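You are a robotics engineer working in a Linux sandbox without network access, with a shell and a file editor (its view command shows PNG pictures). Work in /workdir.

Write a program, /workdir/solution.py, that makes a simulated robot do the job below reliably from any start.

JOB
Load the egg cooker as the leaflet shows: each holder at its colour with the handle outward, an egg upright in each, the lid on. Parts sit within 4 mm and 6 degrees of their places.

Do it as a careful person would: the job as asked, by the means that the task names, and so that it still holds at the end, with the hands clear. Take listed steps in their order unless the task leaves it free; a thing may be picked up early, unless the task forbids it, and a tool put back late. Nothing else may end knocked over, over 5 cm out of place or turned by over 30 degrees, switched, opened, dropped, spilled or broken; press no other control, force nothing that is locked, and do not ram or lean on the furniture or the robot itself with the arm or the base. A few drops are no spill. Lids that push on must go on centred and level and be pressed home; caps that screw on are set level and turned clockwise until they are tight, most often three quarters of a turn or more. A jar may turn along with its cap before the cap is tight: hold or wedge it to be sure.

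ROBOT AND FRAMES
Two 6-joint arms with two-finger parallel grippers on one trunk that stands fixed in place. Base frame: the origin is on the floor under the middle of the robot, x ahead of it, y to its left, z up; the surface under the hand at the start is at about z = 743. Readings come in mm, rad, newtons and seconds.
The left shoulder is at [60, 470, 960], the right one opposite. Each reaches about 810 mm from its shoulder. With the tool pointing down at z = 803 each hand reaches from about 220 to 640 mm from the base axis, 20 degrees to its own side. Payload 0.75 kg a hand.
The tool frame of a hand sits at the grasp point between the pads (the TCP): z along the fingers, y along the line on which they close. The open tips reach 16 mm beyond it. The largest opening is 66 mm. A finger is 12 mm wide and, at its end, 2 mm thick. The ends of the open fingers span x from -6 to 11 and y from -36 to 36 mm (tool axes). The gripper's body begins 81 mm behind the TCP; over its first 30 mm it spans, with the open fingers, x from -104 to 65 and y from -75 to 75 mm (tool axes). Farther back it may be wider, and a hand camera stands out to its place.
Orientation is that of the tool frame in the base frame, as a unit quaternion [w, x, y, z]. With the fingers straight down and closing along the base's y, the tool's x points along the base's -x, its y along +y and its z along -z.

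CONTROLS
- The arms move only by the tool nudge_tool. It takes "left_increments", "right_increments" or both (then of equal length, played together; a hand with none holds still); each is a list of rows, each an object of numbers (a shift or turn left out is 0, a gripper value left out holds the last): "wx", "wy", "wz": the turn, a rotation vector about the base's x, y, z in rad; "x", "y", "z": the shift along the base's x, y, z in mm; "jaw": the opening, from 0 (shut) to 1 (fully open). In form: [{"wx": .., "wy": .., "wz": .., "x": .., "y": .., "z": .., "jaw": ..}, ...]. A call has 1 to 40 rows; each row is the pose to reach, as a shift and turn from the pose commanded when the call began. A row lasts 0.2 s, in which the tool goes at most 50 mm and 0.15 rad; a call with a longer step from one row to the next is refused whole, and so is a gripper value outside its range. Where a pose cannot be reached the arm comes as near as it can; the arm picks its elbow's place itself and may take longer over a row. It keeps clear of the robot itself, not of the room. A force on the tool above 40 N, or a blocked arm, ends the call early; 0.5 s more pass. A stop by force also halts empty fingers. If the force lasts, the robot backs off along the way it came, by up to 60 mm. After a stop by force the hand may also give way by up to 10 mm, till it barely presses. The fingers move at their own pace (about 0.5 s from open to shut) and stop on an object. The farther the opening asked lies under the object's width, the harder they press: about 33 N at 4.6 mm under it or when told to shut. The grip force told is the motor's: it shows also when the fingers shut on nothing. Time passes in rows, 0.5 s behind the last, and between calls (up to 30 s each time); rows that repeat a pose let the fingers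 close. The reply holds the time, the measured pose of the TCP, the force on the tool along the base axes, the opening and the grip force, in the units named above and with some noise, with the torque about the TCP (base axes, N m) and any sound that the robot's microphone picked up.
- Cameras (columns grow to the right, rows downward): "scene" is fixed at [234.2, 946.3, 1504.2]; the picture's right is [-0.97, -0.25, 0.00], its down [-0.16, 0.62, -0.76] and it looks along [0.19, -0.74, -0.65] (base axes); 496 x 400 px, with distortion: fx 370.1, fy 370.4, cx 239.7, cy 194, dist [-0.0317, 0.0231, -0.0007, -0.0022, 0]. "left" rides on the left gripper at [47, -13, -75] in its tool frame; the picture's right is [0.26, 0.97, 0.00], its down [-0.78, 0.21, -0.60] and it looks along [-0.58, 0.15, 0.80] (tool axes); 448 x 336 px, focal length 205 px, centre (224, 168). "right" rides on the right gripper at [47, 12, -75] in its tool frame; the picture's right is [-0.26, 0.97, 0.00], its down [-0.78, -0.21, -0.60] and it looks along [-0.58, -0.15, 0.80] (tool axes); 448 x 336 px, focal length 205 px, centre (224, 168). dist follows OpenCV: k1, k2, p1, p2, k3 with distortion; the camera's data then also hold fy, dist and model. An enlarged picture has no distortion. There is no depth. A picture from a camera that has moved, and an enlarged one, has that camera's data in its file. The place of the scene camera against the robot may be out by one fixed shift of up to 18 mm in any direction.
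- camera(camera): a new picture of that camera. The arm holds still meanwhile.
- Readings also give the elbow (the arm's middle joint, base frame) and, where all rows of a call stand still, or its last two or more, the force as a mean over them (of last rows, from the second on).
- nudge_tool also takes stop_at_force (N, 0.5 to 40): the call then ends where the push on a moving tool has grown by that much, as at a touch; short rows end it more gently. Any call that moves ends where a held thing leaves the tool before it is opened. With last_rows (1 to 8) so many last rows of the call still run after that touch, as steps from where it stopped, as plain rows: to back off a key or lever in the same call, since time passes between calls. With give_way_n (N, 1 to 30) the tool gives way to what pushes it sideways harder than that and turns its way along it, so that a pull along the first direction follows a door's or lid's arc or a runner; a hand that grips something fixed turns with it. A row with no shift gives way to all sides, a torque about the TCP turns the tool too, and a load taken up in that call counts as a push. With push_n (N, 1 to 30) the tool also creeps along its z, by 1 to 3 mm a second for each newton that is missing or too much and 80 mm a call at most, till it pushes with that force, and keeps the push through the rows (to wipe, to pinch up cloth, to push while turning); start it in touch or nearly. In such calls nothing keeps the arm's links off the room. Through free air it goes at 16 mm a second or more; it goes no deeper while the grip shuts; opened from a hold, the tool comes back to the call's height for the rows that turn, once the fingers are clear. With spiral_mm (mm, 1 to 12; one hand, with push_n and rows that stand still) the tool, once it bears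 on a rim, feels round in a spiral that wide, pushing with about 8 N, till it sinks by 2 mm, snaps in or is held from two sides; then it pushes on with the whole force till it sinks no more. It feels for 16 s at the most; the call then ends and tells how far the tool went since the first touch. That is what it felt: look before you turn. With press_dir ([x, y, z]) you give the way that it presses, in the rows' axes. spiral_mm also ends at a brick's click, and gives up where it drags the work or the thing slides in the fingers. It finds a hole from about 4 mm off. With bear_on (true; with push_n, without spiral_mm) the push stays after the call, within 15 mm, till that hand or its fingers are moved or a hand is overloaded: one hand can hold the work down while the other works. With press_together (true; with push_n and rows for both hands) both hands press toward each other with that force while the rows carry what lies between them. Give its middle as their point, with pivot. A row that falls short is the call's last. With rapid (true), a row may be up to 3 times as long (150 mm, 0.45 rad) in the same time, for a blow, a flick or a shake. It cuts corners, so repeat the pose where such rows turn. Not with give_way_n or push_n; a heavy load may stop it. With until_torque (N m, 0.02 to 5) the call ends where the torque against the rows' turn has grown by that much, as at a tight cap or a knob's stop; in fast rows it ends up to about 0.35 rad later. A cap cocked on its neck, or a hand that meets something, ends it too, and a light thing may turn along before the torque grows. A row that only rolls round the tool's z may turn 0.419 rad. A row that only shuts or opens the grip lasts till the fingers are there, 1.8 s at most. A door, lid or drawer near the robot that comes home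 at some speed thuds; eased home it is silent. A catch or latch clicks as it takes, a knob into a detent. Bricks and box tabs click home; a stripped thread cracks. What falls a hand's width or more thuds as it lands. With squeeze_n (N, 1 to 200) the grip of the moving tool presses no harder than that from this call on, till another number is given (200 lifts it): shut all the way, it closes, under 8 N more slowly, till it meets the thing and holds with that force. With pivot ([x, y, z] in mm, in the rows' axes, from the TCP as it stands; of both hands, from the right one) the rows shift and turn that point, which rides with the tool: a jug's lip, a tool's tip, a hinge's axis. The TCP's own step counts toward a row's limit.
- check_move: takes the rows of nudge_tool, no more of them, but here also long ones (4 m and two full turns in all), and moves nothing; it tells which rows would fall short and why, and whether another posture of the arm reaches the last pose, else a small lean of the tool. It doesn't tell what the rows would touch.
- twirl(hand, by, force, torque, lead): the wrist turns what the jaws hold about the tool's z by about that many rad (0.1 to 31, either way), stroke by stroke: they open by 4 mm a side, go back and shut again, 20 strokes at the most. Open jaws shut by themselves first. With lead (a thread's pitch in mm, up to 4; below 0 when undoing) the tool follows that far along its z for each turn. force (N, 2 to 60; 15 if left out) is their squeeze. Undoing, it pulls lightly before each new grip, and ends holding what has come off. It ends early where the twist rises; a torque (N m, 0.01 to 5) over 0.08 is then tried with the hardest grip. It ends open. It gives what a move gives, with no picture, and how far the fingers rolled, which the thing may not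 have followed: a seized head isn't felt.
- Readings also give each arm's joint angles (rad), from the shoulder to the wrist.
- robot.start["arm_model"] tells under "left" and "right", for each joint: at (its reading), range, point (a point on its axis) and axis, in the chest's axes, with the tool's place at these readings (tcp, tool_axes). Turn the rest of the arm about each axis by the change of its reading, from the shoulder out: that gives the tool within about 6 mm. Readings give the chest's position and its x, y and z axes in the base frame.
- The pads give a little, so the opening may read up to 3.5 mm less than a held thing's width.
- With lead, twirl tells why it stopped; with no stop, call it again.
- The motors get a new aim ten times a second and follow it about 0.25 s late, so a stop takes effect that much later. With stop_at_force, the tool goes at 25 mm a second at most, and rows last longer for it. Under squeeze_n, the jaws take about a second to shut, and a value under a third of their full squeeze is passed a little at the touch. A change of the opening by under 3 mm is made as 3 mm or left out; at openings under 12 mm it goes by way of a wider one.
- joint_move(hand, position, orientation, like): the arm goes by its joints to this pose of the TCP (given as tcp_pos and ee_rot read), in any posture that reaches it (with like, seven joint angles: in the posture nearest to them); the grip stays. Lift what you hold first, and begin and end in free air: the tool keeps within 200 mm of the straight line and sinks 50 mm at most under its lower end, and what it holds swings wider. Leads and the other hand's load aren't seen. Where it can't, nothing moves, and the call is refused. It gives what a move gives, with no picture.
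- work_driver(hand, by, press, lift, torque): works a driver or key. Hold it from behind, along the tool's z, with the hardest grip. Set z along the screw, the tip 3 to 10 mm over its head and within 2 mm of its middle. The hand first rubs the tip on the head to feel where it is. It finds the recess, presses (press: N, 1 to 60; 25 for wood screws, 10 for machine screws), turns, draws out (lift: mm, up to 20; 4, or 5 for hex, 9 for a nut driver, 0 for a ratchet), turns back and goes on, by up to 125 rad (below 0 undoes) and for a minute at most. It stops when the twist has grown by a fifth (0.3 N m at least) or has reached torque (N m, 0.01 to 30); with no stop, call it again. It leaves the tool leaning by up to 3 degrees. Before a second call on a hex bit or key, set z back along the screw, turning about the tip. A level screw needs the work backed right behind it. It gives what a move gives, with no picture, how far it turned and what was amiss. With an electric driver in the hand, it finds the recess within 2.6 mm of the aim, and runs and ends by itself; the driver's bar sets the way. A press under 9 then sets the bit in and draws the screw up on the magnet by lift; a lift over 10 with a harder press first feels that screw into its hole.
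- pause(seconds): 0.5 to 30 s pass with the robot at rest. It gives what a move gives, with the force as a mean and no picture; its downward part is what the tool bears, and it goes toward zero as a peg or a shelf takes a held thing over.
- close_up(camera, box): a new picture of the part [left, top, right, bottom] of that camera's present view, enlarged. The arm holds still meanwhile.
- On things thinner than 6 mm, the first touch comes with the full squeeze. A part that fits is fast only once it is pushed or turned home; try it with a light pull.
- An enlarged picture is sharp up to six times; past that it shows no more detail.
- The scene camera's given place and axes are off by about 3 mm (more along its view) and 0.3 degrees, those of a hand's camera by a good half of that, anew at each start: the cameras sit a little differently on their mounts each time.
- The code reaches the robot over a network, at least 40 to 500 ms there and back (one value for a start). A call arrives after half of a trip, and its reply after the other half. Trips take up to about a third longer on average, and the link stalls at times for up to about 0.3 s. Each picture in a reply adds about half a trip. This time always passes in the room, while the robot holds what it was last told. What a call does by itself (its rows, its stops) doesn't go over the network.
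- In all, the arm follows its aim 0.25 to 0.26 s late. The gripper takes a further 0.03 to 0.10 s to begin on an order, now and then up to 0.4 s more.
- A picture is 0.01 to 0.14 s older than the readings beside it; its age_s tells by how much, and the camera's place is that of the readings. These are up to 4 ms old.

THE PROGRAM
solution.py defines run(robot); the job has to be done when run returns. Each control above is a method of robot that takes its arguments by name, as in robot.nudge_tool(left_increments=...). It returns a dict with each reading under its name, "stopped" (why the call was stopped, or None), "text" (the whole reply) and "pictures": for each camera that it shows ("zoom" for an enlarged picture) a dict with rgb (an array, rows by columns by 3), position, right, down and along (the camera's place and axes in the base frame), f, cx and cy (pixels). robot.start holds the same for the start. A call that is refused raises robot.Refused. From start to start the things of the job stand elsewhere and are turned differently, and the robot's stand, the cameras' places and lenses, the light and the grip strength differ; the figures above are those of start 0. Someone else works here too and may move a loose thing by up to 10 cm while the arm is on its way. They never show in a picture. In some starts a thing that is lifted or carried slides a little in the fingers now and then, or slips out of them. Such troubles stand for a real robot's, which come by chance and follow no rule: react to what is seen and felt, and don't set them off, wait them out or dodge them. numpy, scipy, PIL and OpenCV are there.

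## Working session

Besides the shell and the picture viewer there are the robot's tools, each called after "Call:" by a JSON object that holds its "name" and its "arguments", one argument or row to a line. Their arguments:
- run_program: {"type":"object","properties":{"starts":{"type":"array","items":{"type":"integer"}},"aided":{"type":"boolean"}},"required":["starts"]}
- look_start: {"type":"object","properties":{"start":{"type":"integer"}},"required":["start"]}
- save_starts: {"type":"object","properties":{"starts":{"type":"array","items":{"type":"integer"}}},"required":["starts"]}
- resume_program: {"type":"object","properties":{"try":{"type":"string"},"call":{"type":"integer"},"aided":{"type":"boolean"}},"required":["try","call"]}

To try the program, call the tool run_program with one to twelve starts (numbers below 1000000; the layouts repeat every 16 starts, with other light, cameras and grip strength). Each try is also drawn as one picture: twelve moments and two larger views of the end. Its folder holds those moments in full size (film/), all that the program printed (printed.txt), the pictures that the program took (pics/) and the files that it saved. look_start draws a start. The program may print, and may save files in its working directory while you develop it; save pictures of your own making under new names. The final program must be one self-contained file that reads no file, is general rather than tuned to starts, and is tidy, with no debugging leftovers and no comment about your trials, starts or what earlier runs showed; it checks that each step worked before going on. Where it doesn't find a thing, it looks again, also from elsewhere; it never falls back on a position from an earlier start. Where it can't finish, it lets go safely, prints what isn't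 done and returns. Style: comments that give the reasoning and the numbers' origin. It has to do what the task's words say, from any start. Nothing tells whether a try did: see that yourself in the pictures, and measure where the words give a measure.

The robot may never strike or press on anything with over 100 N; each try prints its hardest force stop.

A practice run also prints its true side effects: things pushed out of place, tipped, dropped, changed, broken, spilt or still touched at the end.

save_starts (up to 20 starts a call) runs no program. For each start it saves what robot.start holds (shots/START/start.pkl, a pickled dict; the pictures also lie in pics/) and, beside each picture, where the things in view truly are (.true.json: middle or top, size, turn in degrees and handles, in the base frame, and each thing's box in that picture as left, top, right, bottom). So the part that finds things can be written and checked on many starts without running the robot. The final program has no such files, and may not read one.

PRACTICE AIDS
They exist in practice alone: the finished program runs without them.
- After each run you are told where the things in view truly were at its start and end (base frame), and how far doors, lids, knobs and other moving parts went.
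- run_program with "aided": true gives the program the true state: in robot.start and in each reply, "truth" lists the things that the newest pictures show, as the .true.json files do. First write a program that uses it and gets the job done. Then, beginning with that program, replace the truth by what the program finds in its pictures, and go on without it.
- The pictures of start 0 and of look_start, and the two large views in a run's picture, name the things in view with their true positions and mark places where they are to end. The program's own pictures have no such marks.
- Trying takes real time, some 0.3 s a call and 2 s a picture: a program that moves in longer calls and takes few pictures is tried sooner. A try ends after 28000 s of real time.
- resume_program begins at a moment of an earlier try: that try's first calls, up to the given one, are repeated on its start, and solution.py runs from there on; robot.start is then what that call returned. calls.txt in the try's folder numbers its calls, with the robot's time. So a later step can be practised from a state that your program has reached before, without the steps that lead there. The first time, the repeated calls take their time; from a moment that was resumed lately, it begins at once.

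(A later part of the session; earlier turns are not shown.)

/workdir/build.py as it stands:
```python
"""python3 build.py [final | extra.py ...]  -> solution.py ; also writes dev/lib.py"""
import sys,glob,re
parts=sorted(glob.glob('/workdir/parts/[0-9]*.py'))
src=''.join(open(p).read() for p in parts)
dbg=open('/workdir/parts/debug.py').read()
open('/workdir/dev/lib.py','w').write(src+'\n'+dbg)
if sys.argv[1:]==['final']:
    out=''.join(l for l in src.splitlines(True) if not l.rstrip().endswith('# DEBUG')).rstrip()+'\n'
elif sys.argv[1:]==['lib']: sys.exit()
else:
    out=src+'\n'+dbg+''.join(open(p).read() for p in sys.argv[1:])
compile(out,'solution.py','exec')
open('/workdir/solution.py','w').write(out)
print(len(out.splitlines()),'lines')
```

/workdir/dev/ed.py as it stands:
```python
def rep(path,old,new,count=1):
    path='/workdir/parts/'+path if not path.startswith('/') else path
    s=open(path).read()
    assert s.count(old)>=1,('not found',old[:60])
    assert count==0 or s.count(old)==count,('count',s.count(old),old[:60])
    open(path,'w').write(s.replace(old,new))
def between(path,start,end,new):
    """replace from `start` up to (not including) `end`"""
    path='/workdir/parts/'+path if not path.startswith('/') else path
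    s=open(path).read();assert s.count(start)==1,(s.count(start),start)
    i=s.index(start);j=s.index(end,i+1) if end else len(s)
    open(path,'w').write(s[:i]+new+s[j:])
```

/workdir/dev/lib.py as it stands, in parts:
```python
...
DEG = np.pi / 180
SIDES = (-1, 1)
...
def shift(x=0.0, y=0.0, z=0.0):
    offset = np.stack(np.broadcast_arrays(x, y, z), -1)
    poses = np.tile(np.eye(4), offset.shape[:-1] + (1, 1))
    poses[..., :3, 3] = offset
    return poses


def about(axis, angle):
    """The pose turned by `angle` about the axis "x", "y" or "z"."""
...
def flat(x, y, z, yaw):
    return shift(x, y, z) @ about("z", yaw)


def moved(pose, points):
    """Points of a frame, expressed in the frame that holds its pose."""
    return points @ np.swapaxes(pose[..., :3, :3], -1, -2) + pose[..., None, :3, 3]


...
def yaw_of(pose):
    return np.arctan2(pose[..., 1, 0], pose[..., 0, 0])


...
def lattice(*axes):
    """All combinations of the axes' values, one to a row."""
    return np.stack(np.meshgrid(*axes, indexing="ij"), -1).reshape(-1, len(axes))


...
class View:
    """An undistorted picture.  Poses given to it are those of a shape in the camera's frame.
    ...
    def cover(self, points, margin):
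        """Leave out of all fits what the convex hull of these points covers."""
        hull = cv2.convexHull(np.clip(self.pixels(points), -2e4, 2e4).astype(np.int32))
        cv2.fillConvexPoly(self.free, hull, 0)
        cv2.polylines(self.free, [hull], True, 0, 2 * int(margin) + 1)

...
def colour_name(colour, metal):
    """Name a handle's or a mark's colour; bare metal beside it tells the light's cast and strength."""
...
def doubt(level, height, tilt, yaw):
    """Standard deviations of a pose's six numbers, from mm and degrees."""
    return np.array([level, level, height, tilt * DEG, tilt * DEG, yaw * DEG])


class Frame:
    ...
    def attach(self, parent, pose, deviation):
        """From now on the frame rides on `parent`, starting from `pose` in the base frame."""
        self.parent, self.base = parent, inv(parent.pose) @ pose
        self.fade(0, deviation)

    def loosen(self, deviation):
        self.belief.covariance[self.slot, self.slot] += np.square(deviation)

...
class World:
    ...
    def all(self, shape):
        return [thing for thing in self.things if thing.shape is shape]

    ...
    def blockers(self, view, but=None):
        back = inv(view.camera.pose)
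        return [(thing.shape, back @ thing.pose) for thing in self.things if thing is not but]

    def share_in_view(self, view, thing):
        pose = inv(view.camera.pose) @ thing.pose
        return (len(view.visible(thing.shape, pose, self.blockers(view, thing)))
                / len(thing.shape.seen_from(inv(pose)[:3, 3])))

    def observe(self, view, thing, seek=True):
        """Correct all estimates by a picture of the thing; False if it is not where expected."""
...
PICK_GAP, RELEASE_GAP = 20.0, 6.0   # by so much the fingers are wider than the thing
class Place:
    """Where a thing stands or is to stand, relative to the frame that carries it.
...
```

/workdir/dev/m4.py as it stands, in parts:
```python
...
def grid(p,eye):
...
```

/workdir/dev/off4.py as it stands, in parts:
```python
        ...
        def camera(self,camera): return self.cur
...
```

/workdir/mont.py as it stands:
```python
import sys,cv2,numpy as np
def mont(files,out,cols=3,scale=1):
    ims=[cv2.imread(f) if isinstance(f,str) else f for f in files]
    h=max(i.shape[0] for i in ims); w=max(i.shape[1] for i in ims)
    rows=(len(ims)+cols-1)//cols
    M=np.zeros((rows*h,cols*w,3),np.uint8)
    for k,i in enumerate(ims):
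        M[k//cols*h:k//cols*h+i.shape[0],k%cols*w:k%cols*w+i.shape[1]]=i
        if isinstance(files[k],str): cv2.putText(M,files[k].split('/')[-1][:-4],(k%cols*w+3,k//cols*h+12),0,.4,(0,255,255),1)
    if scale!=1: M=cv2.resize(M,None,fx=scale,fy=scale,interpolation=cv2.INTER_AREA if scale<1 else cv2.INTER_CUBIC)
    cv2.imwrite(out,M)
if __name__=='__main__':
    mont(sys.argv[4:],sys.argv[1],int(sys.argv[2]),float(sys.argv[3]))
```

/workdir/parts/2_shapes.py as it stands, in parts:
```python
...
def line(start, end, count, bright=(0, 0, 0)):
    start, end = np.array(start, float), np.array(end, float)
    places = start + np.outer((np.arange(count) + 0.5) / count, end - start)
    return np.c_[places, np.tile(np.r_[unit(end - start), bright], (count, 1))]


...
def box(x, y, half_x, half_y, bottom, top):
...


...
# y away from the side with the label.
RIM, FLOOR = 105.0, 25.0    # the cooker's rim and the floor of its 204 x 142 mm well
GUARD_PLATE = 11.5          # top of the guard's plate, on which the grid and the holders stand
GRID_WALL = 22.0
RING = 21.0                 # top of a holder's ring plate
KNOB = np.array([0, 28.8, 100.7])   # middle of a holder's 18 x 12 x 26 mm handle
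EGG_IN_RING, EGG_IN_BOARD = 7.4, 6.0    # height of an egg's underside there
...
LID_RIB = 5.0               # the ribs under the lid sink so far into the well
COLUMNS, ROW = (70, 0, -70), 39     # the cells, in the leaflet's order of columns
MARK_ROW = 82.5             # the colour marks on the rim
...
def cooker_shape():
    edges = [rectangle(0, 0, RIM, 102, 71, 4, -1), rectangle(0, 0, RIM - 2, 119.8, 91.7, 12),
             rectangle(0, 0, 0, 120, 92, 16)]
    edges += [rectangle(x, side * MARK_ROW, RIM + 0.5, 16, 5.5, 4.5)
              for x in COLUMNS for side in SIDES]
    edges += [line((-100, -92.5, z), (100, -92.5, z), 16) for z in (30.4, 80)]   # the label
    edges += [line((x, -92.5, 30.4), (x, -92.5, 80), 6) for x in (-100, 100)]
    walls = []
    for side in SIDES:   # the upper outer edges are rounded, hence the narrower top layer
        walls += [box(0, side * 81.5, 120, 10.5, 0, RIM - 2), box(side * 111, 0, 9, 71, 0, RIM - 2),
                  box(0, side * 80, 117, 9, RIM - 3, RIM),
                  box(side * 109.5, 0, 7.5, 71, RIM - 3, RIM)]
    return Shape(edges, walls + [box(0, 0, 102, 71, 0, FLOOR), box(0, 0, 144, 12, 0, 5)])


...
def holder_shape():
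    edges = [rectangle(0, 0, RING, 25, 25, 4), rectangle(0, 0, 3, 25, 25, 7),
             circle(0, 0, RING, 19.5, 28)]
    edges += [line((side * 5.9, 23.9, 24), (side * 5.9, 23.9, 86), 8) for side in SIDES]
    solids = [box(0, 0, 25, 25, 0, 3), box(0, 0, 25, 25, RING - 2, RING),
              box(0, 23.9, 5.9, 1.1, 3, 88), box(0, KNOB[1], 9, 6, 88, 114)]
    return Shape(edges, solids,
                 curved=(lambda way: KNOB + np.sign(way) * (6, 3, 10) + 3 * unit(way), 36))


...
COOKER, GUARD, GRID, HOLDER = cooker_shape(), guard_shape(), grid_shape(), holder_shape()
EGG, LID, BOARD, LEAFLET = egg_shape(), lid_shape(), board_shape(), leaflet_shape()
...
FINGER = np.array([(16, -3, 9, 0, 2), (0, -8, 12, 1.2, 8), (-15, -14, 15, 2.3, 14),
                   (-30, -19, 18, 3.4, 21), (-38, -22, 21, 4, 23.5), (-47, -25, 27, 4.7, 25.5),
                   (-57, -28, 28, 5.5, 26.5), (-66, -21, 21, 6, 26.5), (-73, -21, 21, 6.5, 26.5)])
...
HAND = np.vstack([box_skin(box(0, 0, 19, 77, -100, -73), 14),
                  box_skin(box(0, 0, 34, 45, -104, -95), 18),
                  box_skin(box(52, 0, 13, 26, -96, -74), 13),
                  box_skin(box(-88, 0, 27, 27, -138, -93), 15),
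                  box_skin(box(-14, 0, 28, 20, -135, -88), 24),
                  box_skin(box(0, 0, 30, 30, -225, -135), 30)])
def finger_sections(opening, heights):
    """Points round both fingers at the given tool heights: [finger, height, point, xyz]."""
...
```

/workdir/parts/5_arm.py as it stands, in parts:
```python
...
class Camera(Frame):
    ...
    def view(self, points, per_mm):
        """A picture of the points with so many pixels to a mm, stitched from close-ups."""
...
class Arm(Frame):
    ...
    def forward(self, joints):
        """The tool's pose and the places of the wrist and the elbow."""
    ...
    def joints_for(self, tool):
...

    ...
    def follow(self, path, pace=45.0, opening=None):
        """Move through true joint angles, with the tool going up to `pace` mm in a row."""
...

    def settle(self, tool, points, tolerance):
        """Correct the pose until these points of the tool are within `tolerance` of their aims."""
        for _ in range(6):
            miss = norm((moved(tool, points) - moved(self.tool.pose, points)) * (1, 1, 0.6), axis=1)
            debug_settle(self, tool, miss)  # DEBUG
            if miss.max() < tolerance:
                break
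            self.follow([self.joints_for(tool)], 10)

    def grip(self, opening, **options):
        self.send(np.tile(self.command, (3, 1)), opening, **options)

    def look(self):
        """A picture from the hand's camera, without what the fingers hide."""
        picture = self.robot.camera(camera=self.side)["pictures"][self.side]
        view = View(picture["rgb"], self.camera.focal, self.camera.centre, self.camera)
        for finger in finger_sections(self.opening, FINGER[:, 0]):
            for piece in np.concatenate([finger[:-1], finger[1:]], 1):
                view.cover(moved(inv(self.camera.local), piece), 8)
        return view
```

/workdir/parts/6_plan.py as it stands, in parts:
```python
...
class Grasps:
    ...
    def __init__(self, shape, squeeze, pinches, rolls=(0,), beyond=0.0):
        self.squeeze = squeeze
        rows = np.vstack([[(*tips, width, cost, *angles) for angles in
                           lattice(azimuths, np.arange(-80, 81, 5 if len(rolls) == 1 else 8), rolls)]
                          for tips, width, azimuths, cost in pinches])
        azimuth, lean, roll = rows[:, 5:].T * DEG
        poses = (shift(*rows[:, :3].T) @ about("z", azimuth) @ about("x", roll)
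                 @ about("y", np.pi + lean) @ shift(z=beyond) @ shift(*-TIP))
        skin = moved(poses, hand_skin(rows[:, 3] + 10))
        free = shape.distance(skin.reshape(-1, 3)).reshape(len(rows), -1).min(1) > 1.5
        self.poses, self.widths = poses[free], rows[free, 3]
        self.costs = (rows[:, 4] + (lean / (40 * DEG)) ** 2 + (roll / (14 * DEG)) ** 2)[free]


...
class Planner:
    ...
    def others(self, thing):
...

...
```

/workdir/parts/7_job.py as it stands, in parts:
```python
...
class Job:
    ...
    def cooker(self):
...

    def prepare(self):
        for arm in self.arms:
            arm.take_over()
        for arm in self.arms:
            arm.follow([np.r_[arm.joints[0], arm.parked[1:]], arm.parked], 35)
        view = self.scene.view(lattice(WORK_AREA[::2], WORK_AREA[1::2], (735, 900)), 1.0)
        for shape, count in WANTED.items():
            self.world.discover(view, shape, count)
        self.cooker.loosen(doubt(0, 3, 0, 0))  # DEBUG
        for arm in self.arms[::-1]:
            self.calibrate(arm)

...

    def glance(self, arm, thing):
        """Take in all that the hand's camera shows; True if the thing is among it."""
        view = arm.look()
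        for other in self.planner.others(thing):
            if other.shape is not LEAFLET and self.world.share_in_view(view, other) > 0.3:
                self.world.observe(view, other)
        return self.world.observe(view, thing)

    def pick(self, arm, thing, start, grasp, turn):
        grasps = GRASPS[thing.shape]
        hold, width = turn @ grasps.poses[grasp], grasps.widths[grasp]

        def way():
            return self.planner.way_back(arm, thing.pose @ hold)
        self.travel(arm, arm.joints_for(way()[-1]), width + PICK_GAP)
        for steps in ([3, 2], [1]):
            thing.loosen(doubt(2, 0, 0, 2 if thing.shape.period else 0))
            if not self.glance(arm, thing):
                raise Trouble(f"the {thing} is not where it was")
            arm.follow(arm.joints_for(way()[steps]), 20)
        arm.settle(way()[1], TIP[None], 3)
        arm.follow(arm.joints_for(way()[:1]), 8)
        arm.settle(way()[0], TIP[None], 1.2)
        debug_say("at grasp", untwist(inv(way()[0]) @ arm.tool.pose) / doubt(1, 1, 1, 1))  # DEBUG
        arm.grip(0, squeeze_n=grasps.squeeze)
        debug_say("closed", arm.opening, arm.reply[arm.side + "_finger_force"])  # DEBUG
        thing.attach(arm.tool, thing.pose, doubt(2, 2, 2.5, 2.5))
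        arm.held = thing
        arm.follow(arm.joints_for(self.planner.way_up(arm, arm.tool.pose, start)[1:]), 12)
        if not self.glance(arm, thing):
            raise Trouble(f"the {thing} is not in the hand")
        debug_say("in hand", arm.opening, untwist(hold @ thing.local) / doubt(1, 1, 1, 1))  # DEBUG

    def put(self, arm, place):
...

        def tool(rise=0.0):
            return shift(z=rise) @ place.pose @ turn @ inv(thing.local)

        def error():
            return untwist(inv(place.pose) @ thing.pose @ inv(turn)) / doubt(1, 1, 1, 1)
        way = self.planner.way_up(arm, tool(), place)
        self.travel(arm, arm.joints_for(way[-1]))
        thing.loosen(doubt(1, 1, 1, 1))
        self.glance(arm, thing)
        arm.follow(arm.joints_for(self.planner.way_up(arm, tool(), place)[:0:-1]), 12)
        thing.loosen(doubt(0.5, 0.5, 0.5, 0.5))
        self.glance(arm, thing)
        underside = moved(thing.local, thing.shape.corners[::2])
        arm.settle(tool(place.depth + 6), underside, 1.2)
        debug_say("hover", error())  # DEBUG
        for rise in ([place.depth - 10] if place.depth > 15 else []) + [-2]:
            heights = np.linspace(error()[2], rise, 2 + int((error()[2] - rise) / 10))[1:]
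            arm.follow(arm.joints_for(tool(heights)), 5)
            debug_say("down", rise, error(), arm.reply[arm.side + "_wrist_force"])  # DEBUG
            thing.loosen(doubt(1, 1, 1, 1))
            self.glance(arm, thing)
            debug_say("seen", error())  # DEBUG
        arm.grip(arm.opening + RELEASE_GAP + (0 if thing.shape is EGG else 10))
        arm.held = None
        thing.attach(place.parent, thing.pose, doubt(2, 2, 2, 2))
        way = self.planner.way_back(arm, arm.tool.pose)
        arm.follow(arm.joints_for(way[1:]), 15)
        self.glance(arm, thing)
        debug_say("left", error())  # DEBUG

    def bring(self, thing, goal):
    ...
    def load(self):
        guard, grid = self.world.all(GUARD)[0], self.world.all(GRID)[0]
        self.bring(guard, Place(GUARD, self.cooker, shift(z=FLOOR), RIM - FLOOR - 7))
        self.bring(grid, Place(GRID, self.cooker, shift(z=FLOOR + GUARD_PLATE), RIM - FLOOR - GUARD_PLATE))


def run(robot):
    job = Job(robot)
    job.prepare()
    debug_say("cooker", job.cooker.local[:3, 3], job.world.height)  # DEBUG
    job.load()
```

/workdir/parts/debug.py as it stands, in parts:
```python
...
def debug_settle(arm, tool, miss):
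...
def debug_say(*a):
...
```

View /workdir/v/a.png

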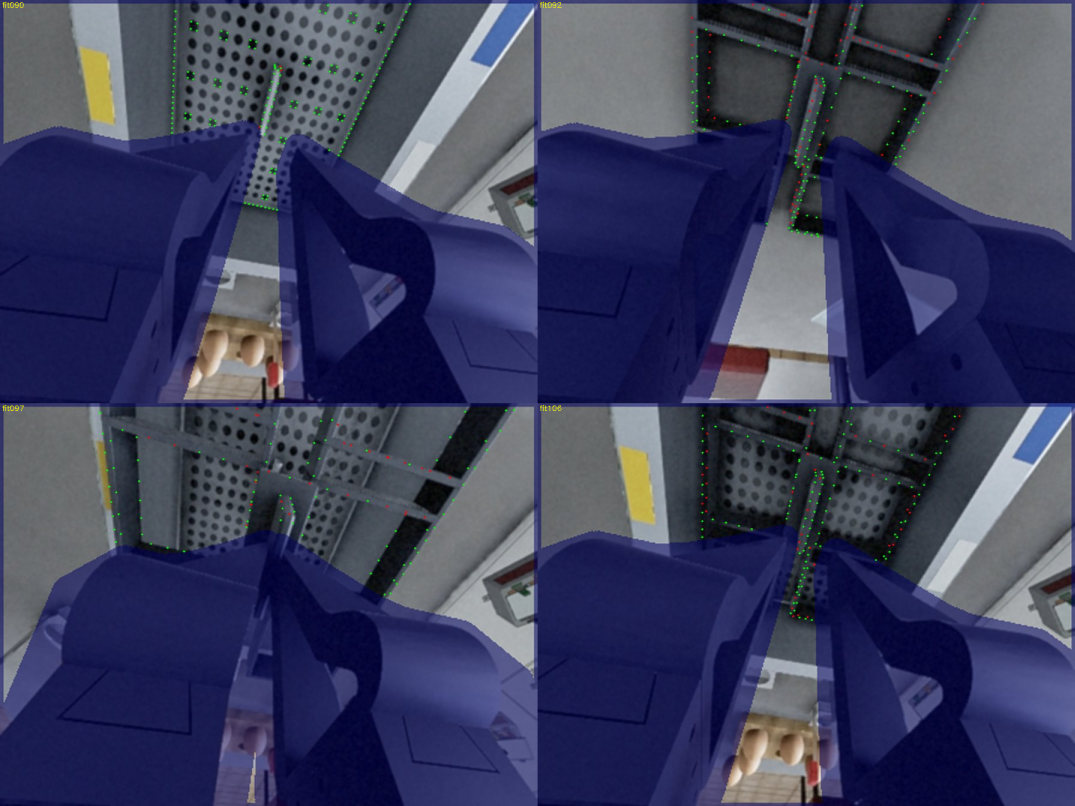

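```bash
cd /workdir && export OMP_NUM_THREADS=1 && python3 - <<'EOF'
import sys;sys.path.insert(0,'dev')
from ed import *
rep('2_shapes.py','RIM, FLOOR = 105.0, 25.0','RIM, FLOOR = 110.0, 30.0')
rep('2_shapes.py','GUARD_PLATE = 11.5','GUARD_PLATE = 12.0')
rep('2_shapes.py','for z in (30.4, 80)]','for z in (35.4, 85)]')
rep('2_shapes.py','(x, -92.5, 30.4), (x, -92.5, 80)','(x, -92.5, 35.4), (x, -92.5, 85)')
between('5_arm.py','    def settle(','    def grip(','''    def settle(self, tool, points, tolerance):
        """Correct the pose until these points of the tool are within `tolerance` of their aims."""
        goal, extra = self.joints_for(tool), 0
        for _ in range(7):
            miss = norm((moved(tool, points) - moved(self.tool.pose, points)) * (1, 1, 0.5), axis=1)
            debug_settle(self, tool, miss)  # DEBUG
            if miss.max() < tolerance:
                break
            before = goal - self.joints
            self.follow([goal + extra], 10)
            after = goal - self.joints      # a joint that sticks is urged on
            extra = np.where(before * after > 0, extra + np.clip(0.6 * after, -0.004, 0.004), 0)

''')
rep('7_job.py','''        arm.grip(arm.opening + RELEASE_GAP + (0 if thing.shape is EGG else 10))
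        arm.held = None
        thing.attach(place.parent, thing.pose, doubt(2, 2, 2, 2))
''','''        arm.follow([arm.joints])    # stop pressing, or the hand would sink as it opens
        debug_say("eased", error(), arm.opening)  # DEBUG
        thing.attach(place.parent, thing.pose, doubt(2, 2, 2, 2))
        arm.held = None
        arm.grip(arm.opening + RELEASE_GAP + (0 if thing.shape is EGG else 10))
''')
rep('7_job.py','''        self.cooker.loosen(doubt(0, 3, 0, 0))  # DEBUG
''','''        self.marks = {}
        pose = inv(self.scene.pose) @ self.cooker.pose
        for side in SIDES[::-1]:
            for x in COLUMNS:
                mark, metal = (view.colour(moved(pose, lattice(x + np.array(offsets), side * MARK_ROW + np.array((-2, 2)), [RIM])), self.world.blockers(view, self.cooker)) for offsets in ((-10, -3, 3, 10), (-28, -23, 23, 28)))
                self.marks[x, side] = colour_name(mark, metal)
        debug_say(self.marks)  # DEBUG
''')
rep('7_job.py','''RIM - FLOOR - GUARD_PLATE))
''','''RIM - FLOOR - GUARD_PLATE))
        holders = []
        square = about("z", np.pi * round(yaw_of(grid.local) / np.pi))
        for (x, side), colour in self.marks.items():
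            holder = [h for h in self.world.all(HOLDER) if h.colour == colour][0]
            self.bring(holder, Place(HOLDER, grid, square @ flat(x, side * ROW, 0, (side - 1) * np.pi / 2), GRID_WALL))
            holders.append(holder)
        eggs = sorted(self.world.all(EGG), key=lambda egg: norm(egg.pose[:3, 3] - self.arms[1].shoulder))
        for holder, egg in zip(holders, eggs):
            self.bring(egg, Place(EGG, holder, shift(z=EGG_IN_RING), 6, (0, -7, 0)))
        self.bring(self.world.all(LID)[0], Place(LID, self.cooker, shift(z=RIM - LID_RIB), 48))
''')
rep('7_job.py','''    job.load()
''','''    try:
        job.load()
    except Trouble as trouble:
        print("Not done:", trouble)
''')
EOF
echo "DBG.update(settle=True)" > dev/t_opt.py; python3 build.py dev/t_opt.py
```

```text
1366 lines
```

Call:
{"name": "run_program", "arguments": {
  "starts": [1]
}}

```text
start 1: the program ran to its end; ended at 262 s after 121 calls; force stops 0; side effects: eg holder black is still touched; picture: runs/012_start1/film.png
truly, at the start (base frame, mm): element guard middle [301.0, 368.0, 748.0], turned 134.0 degrees; holder grid middle [568.0, 422.0, 757.0], turned 104.0 degrees; red egg holder middle [676.0, -178.0, 788.0], turned 98.0 degrees; brown egg middle [593.0, -279.0, 765.0], turned -79.0 degrees; yellow egg holder middle [412.0, -63.0, 788.0], turned 84.0 degrees; brown egg middle [605.0, -344.0, 765.0], turned -79.0 degrees; green egg holder middle [527.0, -121.0, 788.0], turned 105.0 degrees; brown egg middle [657.0, -266.0, 765.0], turned -79.0 degrees; blue egg holder middle [461.0, -259.0, 788.0], turned -79.0 degrees; brown egg middle [599.0, -434.0, 759.0], turned -138.0 degrees; white egg holder middle [600.0, -62.0, 788.0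], turned -101.0 degrees; brown egg middle [722.0, -253.0, 765.0], turned -79.0 degrees; black egg holder middle [327.0, -150.0, 788.0], turned 52.0 degrees; brown egg middle [735.0, -318.0, 765.0], turned -79.0 degrees; cooker lid middle [314.0, 619.0, 747.0], turned -9.0 degrees
truly, at the end (base frame, mm): element guard middle [484.0, 124.0, 778.0], turned -77.0 degrees; holder grid middle [482.0, 125.0, 799.0], turned -77.0 degrees; red egg holder middle [676.0, -178.0, 788.0], turned 98.0 degrees; brown egg middle [593.0, -279.0, 765.0], turned -79.0 degrees; yellow egg holder middle [412.0, -63.0, 788.0], turned 84.0 degrees; brown egg middle [605.0, -344.0, 765.0], turned -79.0 degrees; green egg holder middle [527.0, -121.0, 788.0], turned 105.0 degrees; brown egg middle [657.0, -266.0, 765.0], turned -79.0 degrees; blue egg holder middle [461.0, -259.0, 788.0], turned -79.0 degrees; brown egg middle [599.0, -434.0, 759.0], turned -138.0 degrees; white egg holder middle [600.0, -62.0, 788.0], turned -101.0 degrees; brown egg middle [722.0, -253.0, 765.0], turned -79.0 degrees; black egg holder middle [328.0, -152.0, 922.0], turned 52.0 degrees; brown egg middle [735.0, -318.0, 765.0], turned -79.0 degrees; cooker lid middle [314.0, 619.0, 747.0], turned -9.0 degrees; egg board middle [664.0, -299.0, 741.0], turned -79.0 degrees
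dq=[ 0.3 -1.5 12.8 -1.1 -6.5 -1. ]
      settle 2.6 dq=[ 0.3  0.5  3.9  0.9  4.4 -0. ]
      settle 1.0 dq=[ 0.3  0.4 -1.  -1.1 -2.6 -0. ]
[37s] hover [-0.8 -0.4 74.  -0.1  0.2 -0. ]
[37s] down 58.0 [-0.8 -0.4 55.9 -0.1  0.2 -0. ] [1.1, -1.4, 0.7]
   fit#99 left element guard: q=0.96 hits=113 step=[ 0.1 -0.2  0. ] [-0.  -0.1 -0. ] s=0
   fit#100 left holder grid: q=0.79 hits=84 step=[-0.1 -0.   0. ] [0.1 0.1 0. ] s=0
[37s] seen [-0.9 -0.3 55.9 -0.   0.3 -0. ]
[37s] down -2 [-0.8 -0.2 -0.6  0.1  0.1 -0. ] [-0.3, 1.4, 3.9]
   fit#101 left holder grid: q=0.68 hits=57 step=[-0.2  0.1 -0.2] [0.  0.1 0.2] s=0
[37s] seen [-1.  -0.1 -0.8  0.2  0.3  0.2]
[37s] eased [-1.8 -0.8 -0.2  0.   0.5  0.2] 3.4
   fit#102 left cooker: q=0.95 hits=104 step=[0.3 0.1 0.7] [-0. -0.  0.] s=1
   fit#103 left egg: q=0.91 hits=40 step=[-0.5  0.4  0.8] [-0.  -0.  -0.1] s=0
   fit#104 left egg: q=0.82 hits=37 step=[-0.3  0.6  0.8] [-0.  -0.   0.1] s=0
   fit#105 left egg: q=0.82 hits=33 step=[-0.   0.4  0.2] [-0.  0. -0.] s=0
   fit#106 left red holder: q=0.83 hits=60 step=[-0.1  0.1  0. ] [-0.1 -0.  -0. ] s=0
   fit#107 left holder grid: q=0.73 hits=110 step=[-0.5 -0.5 -0.8] [-0.2 -0.3 -0.3] s=0
[37s] left [-2.3 -1.2 -0.9 -0.2  0.2 -0.2]
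[38s] plan black holder take [0.4 0. ] leave [0.2 1.4] direct [inf 2.8] -> right 2.8 goal tilt 60 w 18.0
   fit#108 right cooker: q=0.80 hits=105 step=[-0.   0.5  0.9] [ 0.1  0.  -0.1] s=0
   fit#109 right lid: q=0.64 hits=77 step=[ 0.  -0.1  0.1] [ 0. -0. -0.] s=0
   fit#110 right yellow holder: q=0.90 hits=38 step=[-0.  -0.1  0.3] [-0.  0.  0.] s=0
   fit#111 right black holder: q=0.93 hits=39 step=[ 0.2  1.5 -0. ] [-0.  -0.   0.3] s=1
   fit#112 right cooker: q=0.85 hits=125 step=[ 0.2 -0.   1. ] [-0.1 -0.1  0. ] s=4
   fit#113 right lid: q=0.69 hits=44 step=[ 0.  -0.   0.2] [-0. -0.  0.] s=0
   fit#114 right yellow holder: q=0.73 hits=36 step=[ 0.4 -0.1  0.1] [ 0.1  0.  -0. ] s=1
   fit#115 right black holder: q=0.90 hits=38 step=[ 0.4  3.4 -0.8] [-0.1 -0.1  0.5] s=3
      settle 1.5 dq=[-1.8  3.  -7.5  0.6  6.4  0.4]
      settle 2.0 dq=[ 4.3  1.7 -2.9  2.7  2.8  1.2]
      settle 1.3 dq=[ 2.3 -2.3  2.1  0.7  0.8 -1.8]
      settle 0.9 dq=[ 2.2 -0.3  0.1  0.7 -2.2  3.2]
[38s] at grasp [ 0.3  0.4 -0.7 -0.  -0.1 -0.1]
[38s] closed 17.0 33.5
   fit#116 right lid: q=0.75 hits=100 step=[ 0.3  0.  -0.3] [0. 0. 0.] s=0
   fit#117 right black holder: q=1.00 hits=16 step=[-0.1  0.2  0.3] [-0.2  0.   0.1] s=0
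Not done: the black holder is not in the hand
```

```bash
cd /workdir; python3 mont.py v/a.png 3 0.45 runs/012_start1/fit{111,115,117}.jpg
```

```text
(no output)
```

View /workdir/v/a.png

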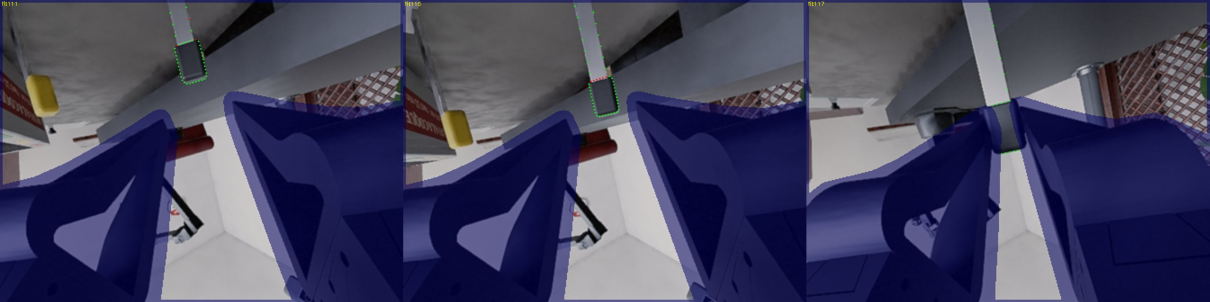

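```bash
cd /workdir && export OMP_NUM_THREADS=1 && python3 - <<'EOF'
import sys;sys.path.insert(0,'dev')
from ed import *
rep('2_shapes.py','line((side * 5.9, 23.9, 24), (side * 5.9, 23.9, 86), 8)','line((side * 6, 24, 24), (side * 6, 24, 86), 14)')
rep('2_shapes.py','box(0, 23.9, 5.9, 1.1, 3, 88)','box(0, 24, 5.6, 1, 3, 88)')
rep('2_shapes.py','[0, 28.8, 100.7]','[0, 29, 101.0]')
rep('6_plan.py','''        self.costs = (rows[:, 4] + (lean / (40 * DEG)) ** 2 + (roll / (14 * DEG)) ** 2)[free]
''','''        # Over its fingers the camera at (47, -75) sees a wedge from -3 to 24 degrees off the tool's z.
        x, _, z = np.moveaxis(moved(inv(poses), shape.edges[:, :3]), -1, 0)
        in_sight = (np.abs(np.arctan2(47 - x, z + 75) - 10.5 * DEG) < 13.5 * DEG).sum(1)
        blind = 3 * np.maximum(1 - in_sight / 70, 0) if len(shape.edges) else 0
        self.costs = (rows[:, 4] + blind + (lean / (40 * DEG)) ** 2 + (roll / (14 * DEG)) ** 2)[free]
''')
between('7_job.py','    def glance(','    def pick(','''    def glance(self, arm, thing, view=None):
        """Take in all that a picture shows; True if the thing is among it, moved a little or not."""
        view = view or arm.look()
        for other in self.planner.others(thing):
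            if other.shape is not LEAFLET and self.world.share_in_view(view, other) > 0.2:
                self.world.observe(view, other)
        if self.world.observe(view, thing):
            return True
        thing.loosen(doubt(6, 0, 0, 6) if thing.parent is self.world.table else doubt(4, 4, 5, 5))
        return self.world.observe(view, thing)

    def overview(self, points, per_mm=2.0):
        """The scene camera's picture of the points, without what the arms hide."""
        view = self.scene.view(points, per_mm)
        for arm in self.arms:
            arm.hide(view)
        return view

''')
rep('7_job.py','''            thing.loosen(doubt(2, 0, 0, 2 if thing.shape.period else 0))
''','')
rep('7_job.py','''        thing.loosen(doubt(1, 1, 1, 1))
        self.glance(arm, thing)
        arm.follow(''','''        thing.loosen(doubt(0.5, 0.5, 0.5, 0.5))
        self.glance(arm, thing)
        debug_say("top", error())  # DEBUG
        self.glance(arm, thing, self.overview(moved(thing.pose, thing.shape.corners), 1.5))
        debug_say("top scene", error())  # DEBUG
        arm.follow(''')
rep('7_job.py','thing.attach(arm.tool, thing.pose, doubt(2, 2, 2.5, 2.5))','thing.attach(arm.tool, thing.pose, doubt(1.5, 1, 1.5, 1.5))')
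between('5_arm.py','    def look(',None,'''    def hide(self, view):
        """Leave out of a view what this arm covers in it."""
        back = inv(view.camera.pose)
        for finger in finger_sections(self.opening, FINGER[:, 0]):
            for piece in np.concatenate([finger[:-1], finger[1:]], 1):
                view.cover(moved(back @ self.tool.pose, piece), 6)
        if view.camera is not self.camera:
            view.cover(moved(back @ self.tool.pose, HAND), 6)
            _, wrist, elbow = self.forward(self.joints)
            for link in moved(back, np.array([[wrist, elbow], [elbow, self.shoulder]])):
                view.cover(link, 45 * view.focal / max(link[:, 2].min(), 200))

    def look(self):
        picture = self.robot.camera(camera=self.side)["pictures"][self.side]
        view = View(picture["rgb"], self.camera.focal, self.camera.centre, self.camera)
        self.hide(view)
        return view


''')
EOF
echo "DBG.update(settle=False)" > dev/t_opt.py; python3 build.py dev/t_opt.py
```

```text
1391 lines
```

Call:
{"name": "run_program", "arguments": {
  "starts": [1]
}}

```text
start 1: the program ran to its end; ended at 163 s after 59 calls; force stops 0; side effects: none; picture: runs/013_start1/film.png
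truly, at the start (base frame, mm): element guard middle [301.0, 368.0, 748.0], turned 134.0 degrees; holder grid middle [568.0, 422.0, 757.0], turned 104.0 degrees; red egg holder middle [676.0, -178.0, 788.0], turned 98.0 degrees; brown egg middle [593.0, -279.0, 765.0], turned -79.0 degrees; yellow egg holder middle [412.0, -63.0, 788.0], turned 84.0 degrees; brown egg middle [605.0, -344.0, 765.0], turned -79.0 degrees; green egg holder middle [527.0, -121.0, 788.0], turned 105.0 degrees; brown egg middle [657.0, -266.0, 765.0], turned -79.0 degrees; blue egg holder middle [461.0, -259.0, 788.0], turned -79.0 degrees; brown egg middle [599.0, -434.0, 759.0], turned -138.0 degrees; white egg holder middle [600.0, -62.0, 788.0], turned -101.0 degrees; brown egg middle [722.0, -253.0, 765.0], turned -79.0 degrees; black egg holder middle [327.0, -150.0, 788.0], turned 52.0 degrees; brown egg middle [735.0, -318.0, 765.0], turned -79.0 degrees; cooker lid middle [314.0, 619.0, 747.0], turned -9.0 degrees
truly, at the end (base frame, mm): element guard middle [383.0, 383.0, 748.0], turned 134.0 degrees; holder grid middle [568.0, 422.0, 757.0], turned 104.0 degrees; red egg holder middle [676.0, -178.0, 788.0], turned 98.0 degrees; brown egg middle [593.0, -279.0, 765.0], turned -79.0 degrees; yellow egg holder middle [412.0, -63.0, 788.0], turned 84.0 degrees; brown egg middle [605.0, -344.0, 765.0], turned -79.0 degrees; green egg holder middle [527.0, -121.0, 788.0], turned 105.0 degrees; brown egg middle [657.0, -266.0, 765.0], turned -79.0 degrees; blue egg holder middle [461.0, -259.0, 788.0], turned -79.0 degrees; brown egg middle [599.0, -434.0, 759.0], turned -138.0 degrees; white egg holder middle [600.0, -62.0, 788.0], turned -101.0 degrees; brown egg middle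 [722.0, -253.0, 765.0], turned -79.0 degrees; black egg holder middle [327.0, -150.0, 788.0], turned 52.0 degrees; brown egg middle [735.0, -318.0, 765.0], turned -79.0 degrees; cooker lid middle [314.0, 619.0, 747.0], turned -9.0 degrees
0.] s=0
   fit#64 left cooker: q=0.91 hits=383 step=[ 0.9 -0.2 -1. ] [0.3 0.2 0.1] s=6
   fit#65 left holder grid: q=0.89 hits=374 step=[-7.4 -2.7  1.3] [-0.2  0.1 -0.3] s=4
   fit#66 left lid: q=0.98 hits=43 step=[ 0.4 -0.   1.4] [-0.  -0.1  0.1] s=2
   fit#67 left cooker: q=0.88 hits=240 step=[ 1.8 -1.6  0. ] [ 0.2  0.2 -0. ] s=10
   fit#68 left holder grid: q=0.84 hits=247 step=[ 0.2 -2.9  0.9] [ 0.1 -0.2 -0.1] s=2
   fit#69 left lid: q=1.00 hits=49 step=[-0.2 -0.5  1.3] [-0.2 -0.1 -0. ] s=2
   fit#70 left green holder: q=0.97 hits=33 step=[-0.4 -0.5  0.9] [0. 0. 0.] s=1
   fit#71 left white holder: q=0.87 hits=74 step=[-0.6 -0.1  1. ] [ 0.  -0.1  0. ] s=1
   fit#72 left cooker: q=0.96 hits=240 step=[-0.1 -0.  -0.7] [ 0. -0.  0.] s=2
   fit#73 left holder grid: q=0.84 hits=188 step=[-0.4 -1.7  1.4] [-0.1 -0.  -0.1] s=3
   fit#74 left red holder: q=0.92 hits=49 step=[-0.1  0.2  0.1] [-0.  0. -0.] s=0
   fit#75 left white holder: q=0.78 hits=35 step=[ 0.2  0.1 -0.3] [ 0.  0. -0.] s=0
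   fit#76 left cooker: q=0.96 hits=289 step=[ 0.9  0.2 -0.8] [0.1 0.1 0. ] s=5
   fit#77 left egg board: q=0.70 hits=78 step=[ 1.8 -5.4  0.3] [-0.2 -0.1  0.3] s=6
   fit#78 left egg: q=0.88 hits=56 step=[0.2 1.2 0.7] [-0. -0. -0.] s=0
   fit#79 left egg: q=0.69 hits=31 step=[-0.3 -0.2  0.2] [-0.   0.   0.1] s=0
   fit#80 left egg: q=0.78 hits=35 step=[-0.6  0.1  0.4] [-0. -0. -0.] s=0
   fit#81 left egg: q=0.93 hits=37 step=[-0.3  0.9  0.7] [-0.  0. -0.] s=0
   fit#82 left green holder: q=0.80 hits=82 step=[-0.4 -0.3 -0.4] [ 0.  0. -0.] s=0
   fit#83 left red holder: q=0.72 hits=68 step=[0.3 0.4 0.3] [-0. -0.  0.] s=0
   fit#84 left blue holder: q=0.88 hits=118 step=[ 0.6 -0.2  0.2] [-0.  0.  0.] s=1
   fit#85 left white holder: q=0.71 hits=35 step=[ 0.4  0.2 -0.3] [ 0.  0. -0.] s=0
   fit#86 left black holder: q=0.84 hits=113 step=[-0.8 -0.3  0.2] [0. 0. 0.] s=1
   fit#87 left yellow holder: q=0.85 hits=100 step=[-0.3  0.  -0. ] [-0. -0.  0.] s=0
   fit#88 left cooker: q=0.91 hits=365 step=[ 1.2 -0.7 -1.3] [ 0.1 -0.   0.2] s=6
[33s] cooker [481.2 121.6  -0. ] 729.9507858153701
[34s] plan element guard take [ 0. inf] leave [ 0. inf] direct [ 0. inf] -> left 0.0 goal tilt 0 w 4
   fit#89 left element guard: q=0.95 hits=179 step=[0.4 0.2 1.2] [ 0.1  0.  -0.1] s=3
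   fit#90 left element guard: q=0.07 hits=11 step=[-0.2 -0.2 -0.2] [0. 0. 0.] s=0
   fit#91 left element guard: q=0.35 hits=53 step=[-2.9 15.7 -0.1] [ 0.  -0.  -0.4] s=7
Not done: the element guard is not where it was
```

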